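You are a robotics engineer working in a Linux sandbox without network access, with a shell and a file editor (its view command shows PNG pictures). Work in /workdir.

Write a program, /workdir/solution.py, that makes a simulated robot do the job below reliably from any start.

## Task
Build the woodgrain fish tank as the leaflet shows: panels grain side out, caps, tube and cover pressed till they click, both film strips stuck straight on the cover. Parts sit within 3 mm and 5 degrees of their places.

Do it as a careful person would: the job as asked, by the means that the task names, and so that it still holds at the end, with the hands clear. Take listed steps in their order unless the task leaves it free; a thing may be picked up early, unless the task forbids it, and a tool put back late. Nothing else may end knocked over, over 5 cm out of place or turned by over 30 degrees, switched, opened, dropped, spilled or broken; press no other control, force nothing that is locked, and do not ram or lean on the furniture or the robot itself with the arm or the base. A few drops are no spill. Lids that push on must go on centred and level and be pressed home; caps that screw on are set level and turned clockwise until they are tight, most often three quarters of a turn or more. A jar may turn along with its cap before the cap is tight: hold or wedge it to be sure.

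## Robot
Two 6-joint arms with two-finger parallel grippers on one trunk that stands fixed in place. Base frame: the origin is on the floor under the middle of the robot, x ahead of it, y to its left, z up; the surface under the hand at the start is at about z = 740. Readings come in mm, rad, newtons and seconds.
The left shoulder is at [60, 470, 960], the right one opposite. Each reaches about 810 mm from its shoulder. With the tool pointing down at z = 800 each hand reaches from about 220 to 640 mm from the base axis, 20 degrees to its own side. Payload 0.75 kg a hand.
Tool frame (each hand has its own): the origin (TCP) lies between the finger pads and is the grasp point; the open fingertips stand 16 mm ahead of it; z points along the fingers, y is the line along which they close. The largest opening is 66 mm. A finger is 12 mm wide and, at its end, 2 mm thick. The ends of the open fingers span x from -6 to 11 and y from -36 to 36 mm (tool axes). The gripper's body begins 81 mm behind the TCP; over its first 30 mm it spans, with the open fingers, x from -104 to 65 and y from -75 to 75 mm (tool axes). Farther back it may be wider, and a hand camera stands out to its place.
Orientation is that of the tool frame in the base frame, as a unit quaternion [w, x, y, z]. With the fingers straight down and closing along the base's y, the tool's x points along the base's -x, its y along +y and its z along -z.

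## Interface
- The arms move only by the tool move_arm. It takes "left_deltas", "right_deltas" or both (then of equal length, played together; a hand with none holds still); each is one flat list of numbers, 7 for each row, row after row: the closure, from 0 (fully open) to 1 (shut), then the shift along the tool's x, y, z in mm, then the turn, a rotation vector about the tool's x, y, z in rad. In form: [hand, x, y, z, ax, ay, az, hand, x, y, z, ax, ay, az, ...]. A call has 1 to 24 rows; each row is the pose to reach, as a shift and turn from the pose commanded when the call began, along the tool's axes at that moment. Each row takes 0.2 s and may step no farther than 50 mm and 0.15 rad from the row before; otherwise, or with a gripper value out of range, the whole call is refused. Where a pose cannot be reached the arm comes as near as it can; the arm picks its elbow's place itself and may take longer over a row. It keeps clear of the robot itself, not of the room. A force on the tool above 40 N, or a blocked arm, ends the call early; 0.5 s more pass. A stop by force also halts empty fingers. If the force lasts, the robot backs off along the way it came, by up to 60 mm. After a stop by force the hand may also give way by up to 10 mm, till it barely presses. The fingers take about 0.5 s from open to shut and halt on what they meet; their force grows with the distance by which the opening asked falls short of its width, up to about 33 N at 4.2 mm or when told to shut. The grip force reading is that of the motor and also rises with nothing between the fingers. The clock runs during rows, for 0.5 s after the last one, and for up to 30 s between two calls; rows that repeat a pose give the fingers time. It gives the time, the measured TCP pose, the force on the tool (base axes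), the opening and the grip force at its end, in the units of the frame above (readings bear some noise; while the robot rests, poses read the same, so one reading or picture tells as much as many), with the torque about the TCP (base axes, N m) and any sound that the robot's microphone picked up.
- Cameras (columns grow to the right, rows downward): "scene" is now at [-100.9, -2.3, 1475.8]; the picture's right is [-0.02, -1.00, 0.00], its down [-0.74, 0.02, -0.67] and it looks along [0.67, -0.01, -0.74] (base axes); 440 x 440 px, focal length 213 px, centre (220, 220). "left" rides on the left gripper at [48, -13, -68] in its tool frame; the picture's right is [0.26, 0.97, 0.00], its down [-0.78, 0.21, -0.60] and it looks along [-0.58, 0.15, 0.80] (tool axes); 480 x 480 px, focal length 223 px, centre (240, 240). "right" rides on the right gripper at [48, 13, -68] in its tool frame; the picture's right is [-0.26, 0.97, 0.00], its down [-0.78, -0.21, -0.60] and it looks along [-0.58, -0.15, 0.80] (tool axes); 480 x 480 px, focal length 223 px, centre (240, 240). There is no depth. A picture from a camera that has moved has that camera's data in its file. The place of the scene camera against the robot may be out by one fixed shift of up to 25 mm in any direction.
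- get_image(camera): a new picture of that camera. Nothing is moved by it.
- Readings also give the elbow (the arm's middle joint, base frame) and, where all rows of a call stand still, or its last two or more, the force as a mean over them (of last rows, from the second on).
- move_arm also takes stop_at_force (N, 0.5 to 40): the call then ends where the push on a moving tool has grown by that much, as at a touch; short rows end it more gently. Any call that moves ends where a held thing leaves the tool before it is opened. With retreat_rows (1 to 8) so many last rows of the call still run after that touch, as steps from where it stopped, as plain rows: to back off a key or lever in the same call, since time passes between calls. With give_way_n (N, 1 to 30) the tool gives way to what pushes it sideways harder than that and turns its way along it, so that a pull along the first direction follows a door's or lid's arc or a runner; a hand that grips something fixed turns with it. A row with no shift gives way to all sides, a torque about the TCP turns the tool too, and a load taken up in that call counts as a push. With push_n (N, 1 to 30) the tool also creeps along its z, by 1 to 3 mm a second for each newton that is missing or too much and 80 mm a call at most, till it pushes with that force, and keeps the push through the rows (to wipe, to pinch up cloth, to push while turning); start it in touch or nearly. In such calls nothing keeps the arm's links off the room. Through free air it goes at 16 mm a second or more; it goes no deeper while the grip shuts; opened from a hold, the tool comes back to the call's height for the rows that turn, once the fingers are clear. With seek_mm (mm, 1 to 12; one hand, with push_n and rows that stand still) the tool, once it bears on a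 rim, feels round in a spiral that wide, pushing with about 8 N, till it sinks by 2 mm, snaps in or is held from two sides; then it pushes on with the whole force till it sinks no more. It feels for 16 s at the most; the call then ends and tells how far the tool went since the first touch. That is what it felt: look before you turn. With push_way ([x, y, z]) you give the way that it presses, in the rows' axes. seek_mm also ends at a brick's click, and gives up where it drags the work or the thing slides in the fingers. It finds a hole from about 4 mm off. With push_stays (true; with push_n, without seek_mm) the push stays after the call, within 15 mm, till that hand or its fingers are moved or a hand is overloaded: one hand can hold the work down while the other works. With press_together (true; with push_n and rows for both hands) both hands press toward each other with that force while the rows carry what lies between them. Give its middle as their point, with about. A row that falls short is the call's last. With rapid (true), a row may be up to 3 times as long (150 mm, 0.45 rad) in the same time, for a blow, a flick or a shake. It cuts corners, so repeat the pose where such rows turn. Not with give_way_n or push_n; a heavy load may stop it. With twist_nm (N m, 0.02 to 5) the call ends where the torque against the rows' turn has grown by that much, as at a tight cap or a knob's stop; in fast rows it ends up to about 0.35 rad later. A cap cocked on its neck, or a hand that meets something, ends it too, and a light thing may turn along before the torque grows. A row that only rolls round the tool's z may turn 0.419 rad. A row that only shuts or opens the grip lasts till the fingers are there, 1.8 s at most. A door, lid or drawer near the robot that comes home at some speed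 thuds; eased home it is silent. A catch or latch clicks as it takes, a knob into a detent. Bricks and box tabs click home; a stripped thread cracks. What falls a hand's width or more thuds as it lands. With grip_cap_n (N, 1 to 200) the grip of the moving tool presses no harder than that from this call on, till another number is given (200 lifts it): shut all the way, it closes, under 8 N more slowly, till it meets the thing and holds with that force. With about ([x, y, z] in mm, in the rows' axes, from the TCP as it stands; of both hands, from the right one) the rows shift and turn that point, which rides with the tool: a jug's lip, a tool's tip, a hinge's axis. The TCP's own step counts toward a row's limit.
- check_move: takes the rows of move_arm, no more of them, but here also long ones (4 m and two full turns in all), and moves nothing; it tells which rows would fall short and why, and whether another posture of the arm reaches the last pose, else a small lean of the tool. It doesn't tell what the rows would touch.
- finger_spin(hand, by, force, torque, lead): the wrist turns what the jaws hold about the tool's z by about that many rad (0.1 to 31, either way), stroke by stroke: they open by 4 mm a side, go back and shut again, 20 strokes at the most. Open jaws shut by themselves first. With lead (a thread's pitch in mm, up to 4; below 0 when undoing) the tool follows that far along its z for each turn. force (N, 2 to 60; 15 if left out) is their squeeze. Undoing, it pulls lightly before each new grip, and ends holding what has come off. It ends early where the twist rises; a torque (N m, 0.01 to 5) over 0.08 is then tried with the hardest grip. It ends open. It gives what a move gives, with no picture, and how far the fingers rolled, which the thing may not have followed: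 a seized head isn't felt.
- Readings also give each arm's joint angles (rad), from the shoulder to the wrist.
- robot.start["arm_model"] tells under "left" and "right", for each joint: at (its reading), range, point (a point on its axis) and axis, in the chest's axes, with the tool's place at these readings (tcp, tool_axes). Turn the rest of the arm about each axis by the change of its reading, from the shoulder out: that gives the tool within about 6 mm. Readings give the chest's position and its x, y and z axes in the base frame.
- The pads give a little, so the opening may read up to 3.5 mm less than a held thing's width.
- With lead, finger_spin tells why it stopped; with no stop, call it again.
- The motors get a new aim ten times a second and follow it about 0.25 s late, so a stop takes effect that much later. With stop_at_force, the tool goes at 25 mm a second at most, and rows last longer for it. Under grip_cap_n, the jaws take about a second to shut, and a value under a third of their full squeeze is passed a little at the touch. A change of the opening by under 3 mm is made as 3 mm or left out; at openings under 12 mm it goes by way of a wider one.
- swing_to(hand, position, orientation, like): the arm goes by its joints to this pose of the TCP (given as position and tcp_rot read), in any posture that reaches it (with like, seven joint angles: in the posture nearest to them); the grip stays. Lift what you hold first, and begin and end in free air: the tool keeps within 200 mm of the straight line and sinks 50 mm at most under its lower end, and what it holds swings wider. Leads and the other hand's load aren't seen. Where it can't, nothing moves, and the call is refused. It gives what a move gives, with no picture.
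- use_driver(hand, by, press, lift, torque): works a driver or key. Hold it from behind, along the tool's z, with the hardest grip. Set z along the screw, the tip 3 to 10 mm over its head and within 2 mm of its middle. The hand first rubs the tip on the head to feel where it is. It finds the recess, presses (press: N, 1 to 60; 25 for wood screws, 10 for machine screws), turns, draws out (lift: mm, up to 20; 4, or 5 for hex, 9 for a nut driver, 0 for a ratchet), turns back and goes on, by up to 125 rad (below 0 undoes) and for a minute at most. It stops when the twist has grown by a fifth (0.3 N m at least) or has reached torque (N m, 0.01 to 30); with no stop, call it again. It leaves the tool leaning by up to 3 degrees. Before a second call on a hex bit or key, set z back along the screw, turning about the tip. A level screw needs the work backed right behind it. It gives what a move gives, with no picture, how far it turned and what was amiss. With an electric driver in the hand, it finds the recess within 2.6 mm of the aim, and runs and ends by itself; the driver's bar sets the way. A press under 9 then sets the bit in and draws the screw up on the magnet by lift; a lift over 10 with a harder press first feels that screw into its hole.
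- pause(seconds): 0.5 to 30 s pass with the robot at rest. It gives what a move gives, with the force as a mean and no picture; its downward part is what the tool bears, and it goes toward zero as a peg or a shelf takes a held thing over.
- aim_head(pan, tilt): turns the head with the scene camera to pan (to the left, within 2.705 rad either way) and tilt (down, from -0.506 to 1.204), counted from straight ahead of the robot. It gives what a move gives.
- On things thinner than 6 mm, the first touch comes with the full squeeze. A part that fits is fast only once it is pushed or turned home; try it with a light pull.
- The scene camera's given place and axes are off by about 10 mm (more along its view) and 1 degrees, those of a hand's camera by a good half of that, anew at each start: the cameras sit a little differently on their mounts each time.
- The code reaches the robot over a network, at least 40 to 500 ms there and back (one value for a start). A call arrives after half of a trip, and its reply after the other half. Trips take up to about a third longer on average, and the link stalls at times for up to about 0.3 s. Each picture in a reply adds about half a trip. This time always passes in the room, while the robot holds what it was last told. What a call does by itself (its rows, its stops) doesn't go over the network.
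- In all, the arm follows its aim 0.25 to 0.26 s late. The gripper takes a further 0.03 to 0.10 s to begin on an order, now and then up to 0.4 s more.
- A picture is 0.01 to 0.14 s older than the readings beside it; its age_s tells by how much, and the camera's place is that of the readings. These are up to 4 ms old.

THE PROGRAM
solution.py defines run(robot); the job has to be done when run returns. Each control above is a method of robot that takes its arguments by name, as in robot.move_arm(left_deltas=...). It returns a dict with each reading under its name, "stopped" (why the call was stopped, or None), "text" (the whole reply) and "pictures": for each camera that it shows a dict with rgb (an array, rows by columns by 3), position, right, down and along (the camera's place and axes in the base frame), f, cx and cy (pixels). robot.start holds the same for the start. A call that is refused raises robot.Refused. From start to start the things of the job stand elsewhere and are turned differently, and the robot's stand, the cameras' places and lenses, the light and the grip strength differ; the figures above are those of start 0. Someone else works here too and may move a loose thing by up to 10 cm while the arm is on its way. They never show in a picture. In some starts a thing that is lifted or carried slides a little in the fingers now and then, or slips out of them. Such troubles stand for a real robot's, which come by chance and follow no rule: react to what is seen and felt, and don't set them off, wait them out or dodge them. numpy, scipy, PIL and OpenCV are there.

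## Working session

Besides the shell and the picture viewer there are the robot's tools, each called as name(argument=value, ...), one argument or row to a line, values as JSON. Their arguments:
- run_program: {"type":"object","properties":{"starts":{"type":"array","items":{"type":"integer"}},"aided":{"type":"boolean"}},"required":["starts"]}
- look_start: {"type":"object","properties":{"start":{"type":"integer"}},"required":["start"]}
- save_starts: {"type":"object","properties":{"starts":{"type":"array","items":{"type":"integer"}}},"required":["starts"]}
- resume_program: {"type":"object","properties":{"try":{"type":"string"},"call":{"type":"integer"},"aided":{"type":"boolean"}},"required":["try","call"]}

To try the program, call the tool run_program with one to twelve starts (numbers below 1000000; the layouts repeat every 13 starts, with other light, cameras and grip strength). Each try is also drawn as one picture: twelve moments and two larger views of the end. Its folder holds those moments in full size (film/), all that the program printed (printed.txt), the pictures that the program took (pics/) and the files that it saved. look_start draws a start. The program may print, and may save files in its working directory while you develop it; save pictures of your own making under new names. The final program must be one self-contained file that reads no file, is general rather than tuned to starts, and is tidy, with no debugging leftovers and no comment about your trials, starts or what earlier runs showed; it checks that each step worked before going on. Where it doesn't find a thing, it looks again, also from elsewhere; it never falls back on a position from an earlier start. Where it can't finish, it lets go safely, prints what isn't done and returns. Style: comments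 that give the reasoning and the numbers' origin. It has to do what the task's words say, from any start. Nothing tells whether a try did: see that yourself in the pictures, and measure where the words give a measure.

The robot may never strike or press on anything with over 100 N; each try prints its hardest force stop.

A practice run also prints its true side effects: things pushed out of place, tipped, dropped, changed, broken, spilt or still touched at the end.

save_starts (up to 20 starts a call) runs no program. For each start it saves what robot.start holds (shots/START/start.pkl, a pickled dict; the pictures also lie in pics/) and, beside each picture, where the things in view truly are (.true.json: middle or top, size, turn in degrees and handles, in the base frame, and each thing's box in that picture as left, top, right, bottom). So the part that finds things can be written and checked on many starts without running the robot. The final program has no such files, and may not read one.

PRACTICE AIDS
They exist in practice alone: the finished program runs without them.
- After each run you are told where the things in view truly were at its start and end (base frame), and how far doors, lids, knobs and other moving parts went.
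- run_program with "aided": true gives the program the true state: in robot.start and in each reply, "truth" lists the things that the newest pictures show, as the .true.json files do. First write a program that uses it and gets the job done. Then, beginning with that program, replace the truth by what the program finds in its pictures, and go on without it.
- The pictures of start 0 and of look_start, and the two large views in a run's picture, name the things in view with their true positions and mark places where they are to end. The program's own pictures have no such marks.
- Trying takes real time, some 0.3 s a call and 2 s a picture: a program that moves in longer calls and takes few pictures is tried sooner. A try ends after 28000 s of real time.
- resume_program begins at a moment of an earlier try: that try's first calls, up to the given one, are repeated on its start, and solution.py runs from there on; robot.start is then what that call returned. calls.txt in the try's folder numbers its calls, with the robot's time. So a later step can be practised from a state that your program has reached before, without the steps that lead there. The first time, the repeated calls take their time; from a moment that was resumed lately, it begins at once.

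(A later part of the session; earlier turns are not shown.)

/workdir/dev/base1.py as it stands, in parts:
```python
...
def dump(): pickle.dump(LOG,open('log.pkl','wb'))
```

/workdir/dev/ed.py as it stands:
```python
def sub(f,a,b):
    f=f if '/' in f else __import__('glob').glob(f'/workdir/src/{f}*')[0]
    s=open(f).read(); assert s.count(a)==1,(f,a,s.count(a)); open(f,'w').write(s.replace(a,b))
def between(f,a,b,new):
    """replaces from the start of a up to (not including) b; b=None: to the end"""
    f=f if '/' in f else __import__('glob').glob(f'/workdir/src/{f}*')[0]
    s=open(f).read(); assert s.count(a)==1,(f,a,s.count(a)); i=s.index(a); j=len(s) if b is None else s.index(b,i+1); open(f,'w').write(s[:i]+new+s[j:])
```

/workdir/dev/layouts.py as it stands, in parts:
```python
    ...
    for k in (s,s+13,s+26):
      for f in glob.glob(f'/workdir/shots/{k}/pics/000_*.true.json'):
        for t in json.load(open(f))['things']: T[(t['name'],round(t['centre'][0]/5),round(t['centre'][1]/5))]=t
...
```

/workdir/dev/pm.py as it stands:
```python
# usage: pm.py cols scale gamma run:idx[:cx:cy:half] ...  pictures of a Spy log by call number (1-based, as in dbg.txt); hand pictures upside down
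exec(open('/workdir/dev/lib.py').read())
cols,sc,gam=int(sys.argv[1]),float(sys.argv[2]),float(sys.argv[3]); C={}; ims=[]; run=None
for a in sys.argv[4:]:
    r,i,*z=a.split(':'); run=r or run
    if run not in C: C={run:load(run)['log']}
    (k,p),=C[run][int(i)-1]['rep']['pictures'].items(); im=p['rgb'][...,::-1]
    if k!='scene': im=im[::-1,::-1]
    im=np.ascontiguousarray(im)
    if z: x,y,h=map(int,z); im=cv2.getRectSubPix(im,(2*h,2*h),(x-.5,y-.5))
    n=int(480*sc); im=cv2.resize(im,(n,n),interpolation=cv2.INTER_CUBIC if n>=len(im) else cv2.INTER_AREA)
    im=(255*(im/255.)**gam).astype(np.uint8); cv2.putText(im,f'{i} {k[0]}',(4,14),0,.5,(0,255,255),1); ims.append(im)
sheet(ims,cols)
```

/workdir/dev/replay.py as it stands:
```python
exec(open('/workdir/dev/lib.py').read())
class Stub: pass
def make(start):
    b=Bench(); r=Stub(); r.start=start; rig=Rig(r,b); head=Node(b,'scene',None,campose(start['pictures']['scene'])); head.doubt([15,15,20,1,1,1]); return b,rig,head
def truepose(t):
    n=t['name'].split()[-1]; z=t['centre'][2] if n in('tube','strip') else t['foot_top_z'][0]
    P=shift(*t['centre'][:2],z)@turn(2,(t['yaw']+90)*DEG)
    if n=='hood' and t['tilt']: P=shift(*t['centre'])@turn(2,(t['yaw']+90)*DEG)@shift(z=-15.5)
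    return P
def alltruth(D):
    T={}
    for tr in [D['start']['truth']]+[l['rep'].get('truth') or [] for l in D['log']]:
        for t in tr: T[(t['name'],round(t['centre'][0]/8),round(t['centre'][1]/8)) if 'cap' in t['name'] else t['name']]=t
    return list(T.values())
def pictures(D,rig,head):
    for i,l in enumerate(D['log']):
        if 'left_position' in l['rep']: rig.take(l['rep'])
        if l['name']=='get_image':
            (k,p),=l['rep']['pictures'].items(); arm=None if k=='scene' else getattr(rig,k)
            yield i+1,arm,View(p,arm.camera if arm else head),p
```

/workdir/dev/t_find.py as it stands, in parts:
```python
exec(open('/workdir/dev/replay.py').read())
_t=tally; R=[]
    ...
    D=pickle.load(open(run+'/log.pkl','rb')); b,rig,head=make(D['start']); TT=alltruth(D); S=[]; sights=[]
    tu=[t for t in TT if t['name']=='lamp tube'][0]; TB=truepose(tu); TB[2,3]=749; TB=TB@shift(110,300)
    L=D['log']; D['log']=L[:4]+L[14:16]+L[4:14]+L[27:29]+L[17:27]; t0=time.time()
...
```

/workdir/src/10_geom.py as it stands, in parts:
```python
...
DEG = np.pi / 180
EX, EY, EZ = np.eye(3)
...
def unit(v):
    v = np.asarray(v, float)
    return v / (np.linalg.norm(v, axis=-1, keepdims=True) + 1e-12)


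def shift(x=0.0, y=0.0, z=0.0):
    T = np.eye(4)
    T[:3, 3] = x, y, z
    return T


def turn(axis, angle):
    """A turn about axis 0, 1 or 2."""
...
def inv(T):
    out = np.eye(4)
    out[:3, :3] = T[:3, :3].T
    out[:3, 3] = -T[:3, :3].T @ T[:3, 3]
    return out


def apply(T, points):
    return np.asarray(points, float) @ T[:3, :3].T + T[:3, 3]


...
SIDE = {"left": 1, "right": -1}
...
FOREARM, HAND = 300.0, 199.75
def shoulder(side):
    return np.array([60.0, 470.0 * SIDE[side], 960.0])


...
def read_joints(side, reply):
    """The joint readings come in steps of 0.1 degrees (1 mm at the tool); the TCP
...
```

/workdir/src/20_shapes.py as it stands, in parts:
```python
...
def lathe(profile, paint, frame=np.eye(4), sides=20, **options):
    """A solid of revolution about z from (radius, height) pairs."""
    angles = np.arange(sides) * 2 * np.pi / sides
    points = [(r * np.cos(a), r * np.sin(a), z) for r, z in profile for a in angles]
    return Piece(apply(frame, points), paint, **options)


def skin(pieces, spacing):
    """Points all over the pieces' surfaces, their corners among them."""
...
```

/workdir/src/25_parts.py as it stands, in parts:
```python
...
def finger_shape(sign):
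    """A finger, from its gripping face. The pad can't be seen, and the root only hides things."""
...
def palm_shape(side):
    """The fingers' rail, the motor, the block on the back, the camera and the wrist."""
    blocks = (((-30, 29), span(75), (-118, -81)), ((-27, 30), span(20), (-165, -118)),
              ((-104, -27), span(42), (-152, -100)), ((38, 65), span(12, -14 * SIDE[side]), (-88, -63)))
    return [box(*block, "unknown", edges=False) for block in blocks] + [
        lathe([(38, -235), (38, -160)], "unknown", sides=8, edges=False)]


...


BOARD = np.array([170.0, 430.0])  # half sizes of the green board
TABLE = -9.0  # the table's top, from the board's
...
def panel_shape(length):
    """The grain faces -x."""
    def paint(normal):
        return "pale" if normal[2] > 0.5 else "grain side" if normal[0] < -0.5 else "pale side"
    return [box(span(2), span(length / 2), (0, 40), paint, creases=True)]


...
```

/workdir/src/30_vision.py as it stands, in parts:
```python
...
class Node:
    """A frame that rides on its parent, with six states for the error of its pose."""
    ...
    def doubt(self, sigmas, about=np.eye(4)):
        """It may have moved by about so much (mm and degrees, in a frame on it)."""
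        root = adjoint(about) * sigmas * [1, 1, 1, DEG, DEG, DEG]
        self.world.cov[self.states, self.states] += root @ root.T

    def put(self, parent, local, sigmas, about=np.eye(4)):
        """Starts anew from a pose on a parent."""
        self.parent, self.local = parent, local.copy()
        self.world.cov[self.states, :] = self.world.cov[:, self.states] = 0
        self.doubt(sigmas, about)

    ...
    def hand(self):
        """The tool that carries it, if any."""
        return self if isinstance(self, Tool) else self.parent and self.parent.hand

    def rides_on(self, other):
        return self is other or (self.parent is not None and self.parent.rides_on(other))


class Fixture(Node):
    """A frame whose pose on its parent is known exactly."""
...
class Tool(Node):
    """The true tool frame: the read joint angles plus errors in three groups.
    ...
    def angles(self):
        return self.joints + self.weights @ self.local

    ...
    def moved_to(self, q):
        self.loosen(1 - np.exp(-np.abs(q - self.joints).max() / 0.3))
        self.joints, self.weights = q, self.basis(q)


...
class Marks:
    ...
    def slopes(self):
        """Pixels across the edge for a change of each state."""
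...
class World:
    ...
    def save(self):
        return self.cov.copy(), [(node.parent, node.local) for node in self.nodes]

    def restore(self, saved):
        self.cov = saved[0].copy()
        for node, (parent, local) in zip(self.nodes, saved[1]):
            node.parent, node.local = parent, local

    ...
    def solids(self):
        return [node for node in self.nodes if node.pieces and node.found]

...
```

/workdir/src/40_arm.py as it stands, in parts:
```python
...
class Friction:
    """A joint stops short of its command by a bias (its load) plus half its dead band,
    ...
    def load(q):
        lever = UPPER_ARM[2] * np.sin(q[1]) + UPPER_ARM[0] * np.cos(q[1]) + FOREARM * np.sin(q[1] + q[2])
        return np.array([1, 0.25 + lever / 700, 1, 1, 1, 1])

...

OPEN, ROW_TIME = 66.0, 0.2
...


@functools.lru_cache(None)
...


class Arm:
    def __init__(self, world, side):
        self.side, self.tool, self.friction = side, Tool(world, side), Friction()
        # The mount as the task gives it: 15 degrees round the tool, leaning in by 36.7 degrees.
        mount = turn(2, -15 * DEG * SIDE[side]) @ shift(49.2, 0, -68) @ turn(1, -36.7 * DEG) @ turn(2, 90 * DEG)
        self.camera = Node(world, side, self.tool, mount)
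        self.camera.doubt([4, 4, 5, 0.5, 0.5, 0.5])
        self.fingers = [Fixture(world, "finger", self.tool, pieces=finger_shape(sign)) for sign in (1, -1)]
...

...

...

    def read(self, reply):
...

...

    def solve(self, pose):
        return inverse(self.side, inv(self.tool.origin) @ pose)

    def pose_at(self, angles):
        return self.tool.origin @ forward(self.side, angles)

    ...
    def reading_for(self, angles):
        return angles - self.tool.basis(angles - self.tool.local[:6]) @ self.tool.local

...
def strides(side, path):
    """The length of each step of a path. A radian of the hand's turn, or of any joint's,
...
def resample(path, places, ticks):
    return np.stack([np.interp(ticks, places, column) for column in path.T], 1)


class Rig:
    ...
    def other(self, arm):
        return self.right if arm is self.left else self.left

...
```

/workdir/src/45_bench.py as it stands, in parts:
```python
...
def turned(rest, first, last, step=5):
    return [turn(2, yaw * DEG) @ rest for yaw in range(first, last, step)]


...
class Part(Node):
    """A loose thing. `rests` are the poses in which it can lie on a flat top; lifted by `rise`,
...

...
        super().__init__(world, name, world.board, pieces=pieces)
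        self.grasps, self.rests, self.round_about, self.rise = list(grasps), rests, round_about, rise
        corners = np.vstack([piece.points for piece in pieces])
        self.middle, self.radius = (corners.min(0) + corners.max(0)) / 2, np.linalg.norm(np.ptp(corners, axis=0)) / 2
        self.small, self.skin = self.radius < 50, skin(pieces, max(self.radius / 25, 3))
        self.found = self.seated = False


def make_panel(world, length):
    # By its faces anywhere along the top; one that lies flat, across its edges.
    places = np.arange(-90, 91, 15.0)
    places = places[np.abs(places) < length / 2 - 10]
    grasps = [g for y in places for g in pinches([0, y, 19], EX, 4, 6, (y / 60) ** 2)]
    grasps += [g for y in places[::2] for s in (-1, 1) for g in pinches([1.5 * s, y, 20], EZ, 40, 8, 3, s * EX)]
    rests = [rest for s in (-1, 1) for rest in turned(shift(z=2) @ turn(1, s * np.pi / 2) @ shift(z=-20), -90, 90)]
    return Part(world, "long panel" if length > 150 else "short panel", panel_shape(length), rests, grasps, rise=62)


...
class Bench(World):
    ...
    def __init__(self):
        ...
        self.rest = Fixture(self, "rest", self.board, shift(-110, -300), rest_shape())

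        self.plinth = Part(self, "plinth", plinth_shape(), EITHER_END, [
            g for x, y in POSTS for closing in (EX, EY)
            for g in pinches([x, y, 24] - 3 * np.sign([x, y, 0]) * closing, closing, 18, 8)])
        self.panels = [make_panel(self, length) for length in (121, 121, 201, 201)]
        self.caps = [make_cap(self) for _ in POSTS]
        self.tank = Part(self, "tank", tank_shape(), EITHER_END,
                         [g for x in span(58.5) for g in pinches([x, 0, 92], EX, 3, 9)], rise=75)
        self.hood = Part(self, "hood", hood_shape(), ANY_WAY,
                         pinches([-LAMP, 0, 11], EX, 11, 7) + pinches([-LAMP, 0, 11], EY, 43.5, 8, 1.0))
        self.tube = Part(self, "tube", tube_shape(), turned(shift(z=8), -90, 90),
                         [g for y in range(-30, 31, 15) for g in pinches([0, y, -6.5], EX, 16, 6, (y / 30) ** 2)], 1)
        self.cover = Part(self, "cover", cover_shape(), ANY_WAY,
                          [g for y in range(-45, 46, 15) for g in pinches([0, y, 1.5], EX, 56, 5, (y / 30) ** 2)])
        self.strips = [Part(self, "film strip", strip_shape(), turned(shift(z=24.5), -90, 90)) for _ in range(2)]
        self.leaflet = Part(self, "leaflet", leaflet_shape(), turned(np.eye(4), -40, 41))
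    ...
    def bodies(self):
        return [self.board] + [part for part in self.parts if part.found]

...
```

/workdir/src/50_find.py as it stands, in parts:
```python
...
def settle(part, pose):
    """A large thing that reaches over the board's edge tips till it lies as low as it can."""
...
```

```bash
cd /workdir && rm -f .gitignore && mkdir -p bak && python3 - <<'EOF'
exec(open('dev/ed.py').read())
sub('25','BOARD = np.array','''def forearm_shape():
    """From the wrist back to the elbow."""
    return [lathe([(42, -FOREARM), (42, 0)], "unknown", sides=8, edges=False)]


BOARD = np.array''')
between('40','OPEN, ROW_TIME =','    def solve(self','''OPEN, ROW_TIME = 66.0, 0.2
# The joints' ranges less a margin, cut short where the elbow or the wrist would come straight.
LIMITS = np.array([[-1.0, 2.0], [-1.0, 1.2], [0.45, 2.7], [-2.9, 2.9], [0.25, 2.12], [-2.97, 2.97]])
PARK = np.array([-0.35, -0.3, 1.9, 0, 1.54, 0])  # high up at the side, out of the scene camera's way


@functools.lru_cache(None)
def hand_points(side, opening):
    """Points all over a hand, and the room that each needs: none at the fingertips, 6 mm at the palm."""
    fingers = [skin(finger_shape(sign)[:2], 4) + [0, sign * opening / 2, 0] for sign in (1, -1)]
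    roots = [skin(finger_shape(sign)[2:], 10) + [0, sign * opening / 2, 0] for sign in (1, -1)]
    points = np.vstack([*fingers, *roots, skin(palm_shape(side), 13)])
    return points, np.minimum(0.08 * (16 - points[:, 2]), 6)


class Arm:
    def __init__(self, world, side):
        self.side, self.tool, self.friction = side, Tool(world, side), Friction()
        # The mount as the task gives it: 15 degrees round the tool, leaning in by 36.7 degrees.
        mount = turn(2, -15 * DEG * SIDE[side]) @ shift(49.2, 0, -68) @ turn(1, -36.7 * DEG) @ turn(2, 90 * DEG)
        self.camera = Node(world, side, self.tool, mount)
        self.camera.doubt([4, 4, 5, 0.5, 0.5, 0.5])
        self.fingers = [Fixture(world, "finger", self.tool, pieces=finger_shape(sign)) for sign in (1, -1)]
        self.limbs = [*self.fingers, Fixture(world, "palm", self.tool, pieces=palm_shape(side)),
                      Fixture(world, "forearm", self.tool, pieces=forearm_shape())]
        self.aim, self.opening, self.width, self.force, self.held = None, OPEN, OPEN, np.zeros(3), None

    def limb_frames(self, angles, opening):
        forearm = shift(z=-HAND) @ turn(2, SIDE[self.side] * angles[5]) @ turn(1, -angles[4])
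        return [shift(y=opening / 2), shift(y=-opening / 2), np.eye(4), forearm]

    def stand(self, joints, width):
        self.tool.moved_to(joints)
        self.width = width
        for limb, frame in zip(self.limbs, self.limb_frames(joints, width)):
            limb.local = frame

    def read(self, reply):
        self.stand(read_joints(self.side, reply), reply[self.side + "_width"])
        self.force = np.array(reply[self.side + "_force"])

    def pieces(self, angles, opening):
        pose = self.pose_at(angles)
        return [(piece, pose @ frame) for limb, frame in zip(self.limbs, self.limb_frames(angles, opening))
                for piece in limb.pieces]

    def cloud(self, angles, opening):
        """The hand and forearm as points with margins, in the tool's frame."""
        points, margins = hand_points(self.side, round(opening))
        bone = apply(self.limb_frames(angles, opening)[3], np.outer(np.linspace(0, -FOREARM, 8), EZ))
        return np.vstack([points, bone]), np.r_[margins, np.full(len(bone), 50)]

    def strain(self, angles):
        """Grows as a joint nears its limit, and is infinite beyond."""
        readings = angles - self.tool.local[:6]
        room = np.minimum(readings - LIMITS[:, 0], LIMITS[:, 1] - readings)
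        return np.where((room > 0).all(-1), 2 * np.exp(-room / 0.12).sum(-1), np.inf)

''')
sub('45','''    def __init__(self, world, name, pieces, rests, grasps=(), round_about=None):''','''    def __init__(self, world, name, pieces, rests, grasps=(), round_about=None, rise=45.0):''')
sub('45','''`rests` are the poses in which it can lie on a flat top."""''','''`rests` are the poses in which it can lie on a flat top; lifted by `rise`,
    it is clear of its holder or seat, and an empty hand is clear of it."""''')
sub('45','self.round_about = list(grasps), rests, round_about','self.round_about, self.rise = list(grasps), rests, round_about, rise')
sub('45','panel_shape(length), rests, grasps)','panel_shape(length), rests, grasps, rise=62)')
sub('45','EX, 3, 9)])','EX, 3, 9)], rise=75)')
EOF
cat > src/55_plan.py <<'EOF'
# ----------------------------------------------------------------------------
# Planning: clear ways, good viewpoints, and which hand takes a part how.
# ----------------------------------------------------------------------------

class Room:
    """All that stands in a hand's way, as (piece, pose) pairs."""

    def __init__(self, placed):
        corners = [apply(T, piece.points) for piece, T in placed]
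        self.low, self.high = np.array([c.min(0) for c in corners]), np.array([c.max(0) for c in corners])
        self.planes = [np.c_[piece.normals, piece.offsets] @ inv(T) for piece, T in placed]

    def admits(self, pose, points, margins):
        points = apply(pose, points)
        margins = np.broadcast_to(margins, len(points))
        low, high = points - margins[:, None], points + margins[:, None]
        for k in np.flatnonzero(((self.low < high.max(0)) & (self.high > low.min(0))).all(1)):
            near = ((self.low[k] < high) & (self.high[k] > low)).all(1)
            if ((points[near] @ self.planes[k][:, :3].T + self.planes[k][:, 3]).max(1) < margins[near]).any():
                return False
        return True

    def admits_arm(self, arm, angles, opening, extra=0.0):
        points, margins = arm.cloud(angles, opening)
        return np.isfinite(arm.strain(angles)) and self.admits(arm.pose_at(angles), points, margins + extra)


def standing(bench, without=None):
    """The pieces of all that no hand carries."""
    return [(piece, pose) for body in bench.solids() if not body.hand and not body.rides_on(without)
            for pose in [body.pose] for piece in body.pieces]


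def carried(bench, arm):
    return [(piece, body.pose) for body in bench.solids() if body.hand is arm.tool for piece in body.pieces]


def clear_path(arm, goal, room):
    """The shortest of a few paths up, over and down, by the joints, that keeps clear.

    The margin grows with the distance from the ends, as the arm cuts corners on its way."""
    def lifts(q):
        tucked = np.where([0, 1, 1, 0, 0, 0], PARK, q)
        return [q, q - [0, 0.1, 0, 0, 0, 0], q - [0, 0.25, 0, 0, 0, 0], (q + tucked) / 2, tucked]

    def length(corners):
        return np.linalg.norm(np.diff(corners, axis=0) * [1, 1, 0.6, 0.3, 0.3, 0.2], axis=1).sum()

    def passes(q, margin):
        points, margins = arm.cloud(q, arm.width)
        pose = arm.pose_at(q)
        return room.admits(pose, points, margins + margin) and (
            not arm.held or room.admits(pose @ arm.held.local, arm.held.skin, margin))

    start = arm.tool.angles
    for corners in sorted(([start, a, b, goal] for a in lifts(start) for b in lifts(goal)), key=length):
        fine = np.vstack([np.linspace(a, b, 8) for a, b in zip(corners, corners[1:])])
        places = np.r_[0, np.cumsum(strides(arm.side, fine))]
        ticks = np.linspace(0, places[-1], int(places[-1] / 15) + 2)[1:]
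        path = resample(fine, places, ticks)
        margins = np.minimum(0.2 * np.minimum(ticks, places[-1] - ticks), 22)
        if all(passes(path[i], margins[i]) for i in np.argsort(-margins)[:-1]):
            return list(path)
    return None


def uncertainty(part, other, cov):
    """How unsure the part's place on another thing is, in mm, in the worst level direction at its ends."""
    ends = apply(part.pose, [part.skin.min(0), part.skin.max(0)])
    gain = part.gain() - other.gain()
    G = np.vstack([(gain[:3] + np.cross(gain[3:].T, end).T)[:2] for end in ends])
    return np.sqrt(np.linalg.eigvalsh(G @ cov @ G.T)[-1] / 2)


def best_viewpoint(arm, room, part, other, lens):
    """Joint angles at which the arm's camera tells most about where the part is on the other thing."""
    bench, count = part.world, 4000
    focus = apply(part.pose, part.middle) - [0, 0, 15]
    draw = functools.partial(bench.random.uniform, size=count)
    poses = np.tile(np.eye(4), (count, 1, 1))
    poses[:, :3, :3] = Rotation.from_euler("ZYX", np.c_[draw(-3.2, 3.2), draw(2.2, 3.6), draw(-0.7, 0.7)]).as_matrix()
    # The fingers leave the upper half of the picture free.
    spots = unit(np.c_[draw(-0.3, 0.3), draw(-0.6, 0), np.ones(count)]) * draw(130, 300)[:, None]
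    poses[:, :3, 3] = focus - np.einsum("nij,nj->ni", poses[:, :3, :3], apply(arm.camera.local, spots))
    options = arm.solve(poses)
    options = (q for q in options[arm.strain(options) < 1] if room.admits_arm(arm, q, OPEN, 25))

    def doubt_left(angles):
        saved, joints, width = bench.save(), arm.tool.joints, arm.width
        arm.stand(arm.reading_for(angles), OPEN)
        marks = bench.marks(lens, [body for body in bench.bodies() if body is part or body.rides_on(bench.plinth)])
        H = marks.slopes()[marks.sure] / 1.2
        left = uncertainty(part, other, np.linalg.solve(np.eye(len(bench.cov)) + bench.cov @ (H.T @ H), bench.cov))
        arm.stand(joints, width)
        bench.restore(saved)
        return left

    return min(itertools.islice(options, 30), key=doubt_left, default=None)


def way_out(arm, part, pose, grasp, room):
    """Shifts that take the hand, with or without the part, from a grasp into free air:
    straight up or, for a small part under something, out from under it first."""
    tool = pose @ grasp.pose
    back = -30 * unit(tool[:3, 2] * [1, 1, 0]) + 2 * EZ
    for shifts in [[part.rise * EZ]] + [[back, back + part.rise * EZ]] * int(part.small):
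        steps = [shift(*s) for a, b in zip([0 * EZ] + shifts, shifts) for s in np.linspace(a, b, 4)]
        if (all(room.admits_arm(arm, arm.solve(step @ tool), grasp.opening + 2) for step in steps)
                and not (part.small and not all(room.admits(step @ pose, part.middle[None], 7) for step in steps[1:]))):
            return shifts
    return None


class Holds:
    """The ways to hold a part at some poses, with their costs. Reach is worked out for all
    at once; whether there is room for the hand, only for those that come into question."""

    def __init__(self, part, hands, poses, room):
        self.part, self.hands, self.poses, self.room, self.checked = part, hands, poses, room, {}
        self.costs = np.zeros((len(poses), len(hands)))
        for arm in {arm for arm, _ in hands}:
            own = [k for k, hand in enumerate(hands) if hand[0] is arm]
            tools = np.array(poses)[:, None] @ np.array([hands[k][1].pose for k in own])
            self.costs[:, own] = np.maximum(*(arm.strain(arm.solve(shift(z=z) @ tools)) for z in (0, part.rise)))
        self.costs += [grasp.penalty / 2 for _, grasp in hands]

    def has_room(self, i, k):
        arm, grasp = self.hands[k]
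        key = arm, (self.poses[i] @ grasp.pose).round(2).tobytes()
        if key not in self.checked:
            self.checked[key] = way_out(arm, self.part, self.poses[i], grasp, self.room) is not None
        if not self.checked[key]:
            self.costs[i, k] = np.inf
        return self.checked[key]


# One hand's carrying of a part to a pose.
Leg = collections.namedtuple("Leg", "cost arm grasp start goal")


def legs(starts, goals):
    """The possible legs between two sets of holds, the cheapest first."""
    unused = np.zeros(len(starts.hands))
    while True:
        costs = starts.costs.min(0) + goals.costs.min(0) + unused
        k = costs.argmin()
        i, j = starts.costs[:, k].argmin(), goals.costs[:, k].argmin()
        if np.isinf(costs[k]):
            return
        if starts.has_room(i, k) and goals.has_room(j, k):
            unused[k] = np.inf
            yield Leg(costs[k], *starts.hands[k], starts.poses[i], goals.poses[j])


def free_spots(part, room):
    """Places on the board, with room round them, where a part can be set down to be gripped anew."""
    bench = part.world
    if part in bench.panels or part is bench.tube:
        return  # they would fall over or roll
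    for x, y in itertools.product(range(-135, 136, 45), range(-360, 361, 40)):
        poses = [bench.board.pose @ shift(x, y) @ pose for pose in turned(np.eye(4), 0, 360, 15)]
        if part.small:
            # Clear of the plinth, which may yet have to be shifted.
            if abs(y) < 210 and x < 0 and room.admits(poses[0], [[0, 0, 23]], 22):
                yield poses
        elif y < 0:
            for pose in poses[::2]:
                on_board = (np.abs(apply(inv(bench.board.pose) @ pose, 0.6 * part.skin)[:, :2]) < BOARD).all()
                if on_board and room.admits(pose @ shift(z=9), part.skin, 8):
                    yield [pose]


def meeting_spots(part):
    """Poses in the air between the arms at which one hand may pass a part to the other."""
    if part in part.world.panels or part is part.world.tube:
        for y, yaw, roll in itertools.product((-80, 80), range(0, 360, 30), (0, -45, 45)):
            yield [shift(380, y, 950) @ turn(2, yaw * DEG) @ turn(1, roll * DEG)]


def hands_pass(first, second):
    giver = Room(first.arm.pieces(first.arm.solve(first.goal @ first.grasp.pose), first.grasp.opening))
    return giver.admits_arm(second.arm, second.arm.solve(first.goal @ second.grasp.pose), second.grasp.opening, 22)


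def plan_route(part, goals, arms):
    """One leg from where the part is to one of the goals; failing that, two."""
    room = Room(standing(part.world, part))
    any_hand = [(arm, grasp) for arm in arms for grasp in part.grasps]
    first_hand = [(arm, arm.grasp._replace(pose=inv(part.local))) for arm in arms if arm.held is part] or any_hand
    here = Holds(part, first_hand, [part.pose], room)
    if part.hand:
        here.costs[:], here.has_room = 0, lambda i, k: True
    for leg in legs(here, Holds(part, first_hand, goals, room)):
        return [leg]

    there, routes = Holds(part, any_hand, goals, room), []
    for spots, meeting in ((free_spots(part, room), False), (meeting_spots(part), True)):
        for spot in spots:
            tries = 6 if meeting else 1
            seconds = list(itertools.islice(legs(Holds(part, any_hand, spot[:1], room), there), tries))
            firsts = itertools.islice(legs(here, Holds(part, first_hand, spot, room)), tries) if seconds else []
            routes += [[a, b] for a in firsts for b in seconds if not meeting or (a.arm is not b.arm and hands_pass(a, b))]
    return min(routes, key=lambda route: route[0].cost + route[1].cost, default=None)


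EOF
cat > dev/fake.py <<'EOF'
exec(open('/workdir/dev/replay.py').read())
RUNS={s:f'010_start{s if s!=2 else 15}/../010_start{s if s!=2 else 15}' for s in range(13) if s!=10}
def truths():
    if os.path.exists('/workdir/dev/truths.pkl'): return pickle.load(open('/workdir/dev/truths.pkl','rb'))
    import json
    R={s:alltruth(pickle.load(open(f'/workdir/runs/010_start{s if s!=2 else 15}/log.pkl','rb'))) for s in range(13) if s!=10}
    T={}
    for k in (10,23):
        for f in glob.glob(f'/workdir/shots/{k}/pics/000_*.true.json'):
            for t in json.load(open(f))['things']: T[(t['name'],round(t['centre'][0]/8),round(t['centre'][1]/8)) if 'cap' in t['name'] else t['name']]=t
    R[10]=list(T.values()); pickle.dump(R,open('/workdir/dev/truths.pkl','wb')); return R
def staged(s):
    TT=truths()[s]; b,rig,head=make(pickle.load(open('/workdir/shots/0/start.pkl','rb')))
    tu=[t for t in TT if t['name']=='lamp tube'][0]; TB=truepose(tu); TB[2,3]=749; TB=TB@shift(110,300); caps=iter(b.caps); b.board.put(None,TB,np.ones(6))
    b.leaflet.put(b.board,shift(310,40,-9),np.zeros(6)); b.leaflet.found=True
    for t in TT:
        n=t['name'].split()[-1]
        if n in('plinth','tank','hood','cover','cap','leaflet'):
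            p=next(caps,None) if n=='cap' else getattr(b,n); P=inv(TB)@truepose(t)
            if n=='hood': P=settle(p,P)
            if n=='cap' and t['tilt']: P=P@shift(z=2)@p.rests[1]
            p.put(b.board,P,np.ones(6)*.5); p.found=True
    for a in rig.arms: a.stand(PARK,66.)
    return b,rig,head
EOF
cat > t.py <<'EOF'
exec(open('/workdir/dev/fake.py').read())
for s in range(int(sys.argv[1]),13,2):
    b,rig,head=staged(s); B=b.board.pose; o=[]
    def step(p,parent,locs):
        t0=time.time(); r=plan_route(p,[parent.pose@l for l in locs],rig.arms)
        o.append(p.name[:2]+':'+('NONE' if not r else '+'.join(f'{l.arm.side[0]}{l.cost:.1f}' for l in r))+(f'({time.time()-t0:.0f}s)' if time.time()-t0>2 else '')); p.put(parent,locs[0],np.zeros(6))
    b.plinth.put(b.board,shift(20,min(45,45-B[1,3])),np.zeros(6))
    for p,yaw,d in ((b.panels[3],180,67.5),(b.panels[2],0,67.5),(b.panels[1],-90,107.5),(b.panels[0],90,107.5)): step(p,b.plinth,[turn(2,yaw*DEG)@shift(-d,0,8)])
    for (x,y),c in zip([POSTS[i] for i in (0,2,1,3)],sorted(b.caps,key=lambda c:np.linalg.norm(c.pose[:3,3]-shoulder('left')))): step(c,b.plinth,[shift(x,y,48)@t for t in turned(np.eye(4),0,360,15)])
    step(b.tank,b.plinth,[shift(z=8)])
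    b.plinth.put(b.board,shift(20,-B[1,3]),np.zeros(6))
    step(b.hood,b.tank,[shift(z=116)]); step(b.tube,b.hood,[shift(30,0,20)]); step(b.cover,b.hood,[shift(30,0,9)])
    print(s,*o,flush=True)
EOF
time (timeout 550 python3 t.py 0 & timeout 550 python3 t.py 1; wait)
```

```text
0 lo:l2.9 lo:l0.2 sh:l0.2 sh:l2.5 ca:l1.6 ca:r1.2 ca:r0.3 ca:r0.9 ta:l0.1 ho:r0.3 tu:r0.6 co:r0.4
2 lo:l1.7 lo:l0.3 sh:l0.1 sh:l2.5 ca:l0.1 ca:l0.4 ca:r0.3 ca:r0.1 ta:l0.1 ho:r0.2 tu:r0.6 co:r0.4
1 lo:NONE lo:l0.3 sh:l0.1 sh:l0.2+r0.7 ca:l0.5 ca:l1.5 ca:r0.5 ca:r0.5 ta:l0.1 ho:r1.7 tu:r0.9 co:r1.1
4 lo:l1.7 lo:l0.3 sh:l0.2 sh:l2.4 ca:l0.2 ca:NONE ca:NONE ca:NONE ta:l0.1 ho:r0.3 tu:r0.6 co:r0.5
3 lo:NONE lo:l0.3 sh:l0.2 sh:l0.6+r0.6 ca:NONE(2s) ca:r2.1 ca:r0.6 ca:r0.4 ta:l0.2 ho:r1.8 tu:r0.9 co:r1.1
5 lo:l1.7 lo:l0.3 sh:l0.2 sh:l2.4 ca:l0.4 ca:r2.3 ca:r0.8 ca:NONE ta:l0.1 ho:r0.3 tu:r0.6 co:r0.5
6 lo:NONE lo:l0.3 sh:l0.2 sh:l0.6+r0.6 ca:NONE(2s) ca:r2.0 ca:r0.6 ca:r0.5 ta:l0.2 ho:r2.6+r0.4 tu:r0.9 co:r1.1
7 lo:l1.7 lo:l0.3 sh:l0.1 sh:l2.5 ca:l0.9 ca:r1.3 ca:r0.3 ca:r0.2 ta:l0.1 ho:r0.2 tu:r0.6 co:r0.4
9 lo:l1.7 lo:l0.2 sh:l0.1 sh:l2.5 ca:l0.8 ca:l1.1 ca:r0.3 ca:r0.5 ta:l0.1 ho:r0.2 tu:r0.6 co:r0.4
11 lo:l1.7 lo:l0.3 sh:l0.1 sh:l2.5 ca:l0.4 ca:r1.2 ca:r0.4 ca:r0.5 ta:l0.1 ho:NONE tu:r0.6 co:r0.7
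8 lo:NONE lo:l0.3 sh:l0.1 sh:l0.2+r0.7 ca:r0.2+l0.5 ca:l0.9 ca:r0.7 ca:r0.6 ta:l0.1 ho:r0.5 tu:r0.9 co:r1.1
10 lo:l1.7 lo:l0.3 sh:l0.1 sh:l2.5 ca:l0.8 ca:r1.2 ca:r0.3 ca:r0.2 ta:l0.1 ho:r1.4 tu:r0.6 co:r0.4
12 lo:NONE lo:l0.3 sh:l0.2 sh:l0.6+r0.6 ca:NONE ca:r1.9 ca:r0.5 ca:r0.7 ta:l0.2 ho:r1.7 tu:r0.9 co:r1.1
real	0m20.754s
user	0m32.791s
sys	0m0.540s
```

```bash
cd /workdir && cat >> dev/fake.py <<'EOF'
def why(b,part,arm,pose,n=4):
    H=Holds(part,[(arm,g) for g in part.grasps],[pose],None); c=H.costs[0]; out=[f'{np.isfinite(c).sum()} in reach']
    for k in np.argsort(c)[:min(n,np.isfinite(c).sum())]:
        g=part.grasps[k]; q=arm.solve(pose@g.pose); P,M=arm.cloud(q,g.opening+2); hit=[]
        for nd in b.solids():
            if not nd.hand and nd is not part:
                R=Room([(pc,nd.pose) for pc in nd.pieces])
                if not R.admits(pose@g.pose,P,M): hit.append((nd.name,next(p.round().astype(int).tolist() for p,m in zip(P,M) if not R.admits(pose@g.pose,[p],m))))
        out.append(f'{c[k]:.1f} tilt {np.arccos(-(pose@g.pose)[2,2])/DEG:.0f} q {q.round(1)} {hit}')
    print(part.name,arm.side,pose[:3,3].round(),*out,sep='\n  ')
EOF
cat > t2.py <<'EOF'
exec(open('/workdir/dev/fake.py').read())
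for s in (3,4,6):
    b,rig,head=staged(s); B=b.board.pose; b.plinth.put(b.board,shift(20+50*(s==4),min(45,45-B[1,3])),np.zeros(6))
    c=sorted(b.caps,key=lambda c:np.linalg.norm(c.pose[:3,3]-shoulder('left')))[0]; print(s,[x.pose[:3,3] for x in b.caps])
    why(b,c,rig.left if s==3 else rig.right,c.pose,3)
b,rig,head=staged(5); why(b,b.caps[3],rig.right,b.caps[3].pose)
b,rig,head=staged(11); why(b,b.hood,rig.right,b.hood.pose)
EOF
python3 t2.py; python3 dev/pm.py 4 0.8 0.8 010_start3:14:320:310:70 :12:290:340:70 010_start4:25:170:310:90 :27:170:360:90 010_start8:25:170:310:90 :27:170:360:90 010_start5:23:200:360:60 :25:340:370:70
```

```text
3 [array([384.,  86., 749.]), array([ 561., -138.,  749.]), array([ 519., -217.,  749.]), array([ 592., -173.,  749.])]
cap
  left
  [384.  86. 749.]
  312 in reach
  0.1 tilt 8 q [ 0.9  0.7  1.5 -0.1  0.9  1. ] [('film strip', [8, -24, -9])]
  0.1 tilt 8 q [ 0.8  0.7  1.5  0.1  0.8 -0.8] [('film strip', [-6, -21, -4]), ('film strip', [-6, 19, -4])]
  0.1 tilt 8 q [ 0.8  0.7  1.5  0.1  0.9 -1.1] [('film strip', [-6, -21, -4]), ('film strip', [-6, 19, -4])]
4 [array([336.,   9., 749.]), array([433., -65., 749.]), array([587., -45., 749.]), array([550., -68., 749.])]
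cap
  right
  [336.   9. 749.]
  247 in reach
  0.1 tilt 15 q [ 1.   0.8  1.4  0.2  0.8 -0.7] [('film strip', [-6, 14, 0])]
  0.1 tilt 15 q [ 1.1  0.8  1.4 -0.2  0.8  0.7] [('film strip', [1, 15, -4])]
  0.1 tilt 15 q [ 1.   0.8  1.4  0.1  0.7 -0.4] [('film strip', [-6, 15, -4])]
6 [array([ 327., -169.,  749.]), array([ 559., -188.,  749.]), array([ 492., -154.,  749.]), array([ 618., -175.,  749.])]
cap
  right
  [ 327. -169.  749.]
  370 in reach
  0.0 tilt 8 q [ 0.8  0.6  1.8 -0.   0.9 -0. ] []
  0.0 tilt 8 q [0.8 0.6 1.8 0.  0.9 0.2] []
  0.0 tilt 8 q [ 0.9  0.6  1.8 -0.   0.9 -0.2] []
cap
  right
  [ 624. -129.  748.]
  8 in reach
  1.8 tilt 45 q [ 0.7  1.1  0.9 -0.9  0.8  1.5] [('cap', [12, 18, -24])]
  1.8 tilt 45 q [ 0.7  1.1  0.9 -0.9  0.8 -1.7] [('cap', [-15, -27, -28]), ('cover', [-104, 42, -139])]
  1.8 tilt 52 q [ 0.7  1.1  0.9 -1.1  0.8  1.7] [('board', [65, 2, -63]), ('cap', [10, 18, -24])]
  1.9 tilt 52 q [ 0.7  1.2  0.9 -1.1  0.8 -1.4] [('board', [-104, -42, -126]), ('table', [-104, -42, -113]), ('cap', [-15, -30, -28]), ('cover', [-104, 23, -152])]
hood
  right
  [ 641. -266.  747.]
  12 in reach
  0.3 tilt 18 q [ 0.3  0.9  1.1 -0.1  0.8  0.3] []
  0.3 tilt 26 q [ 0.3  0.9  1.3 -0.2  0.6  0.4] []
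  0.5 tilt 11 q [ 0.3  1.   0.9 -0.   1.1  0.2] []
  0.7 tilt 26 q [ 0.3  0.9  1.3 -0.2  0.6 -2.8] []
```

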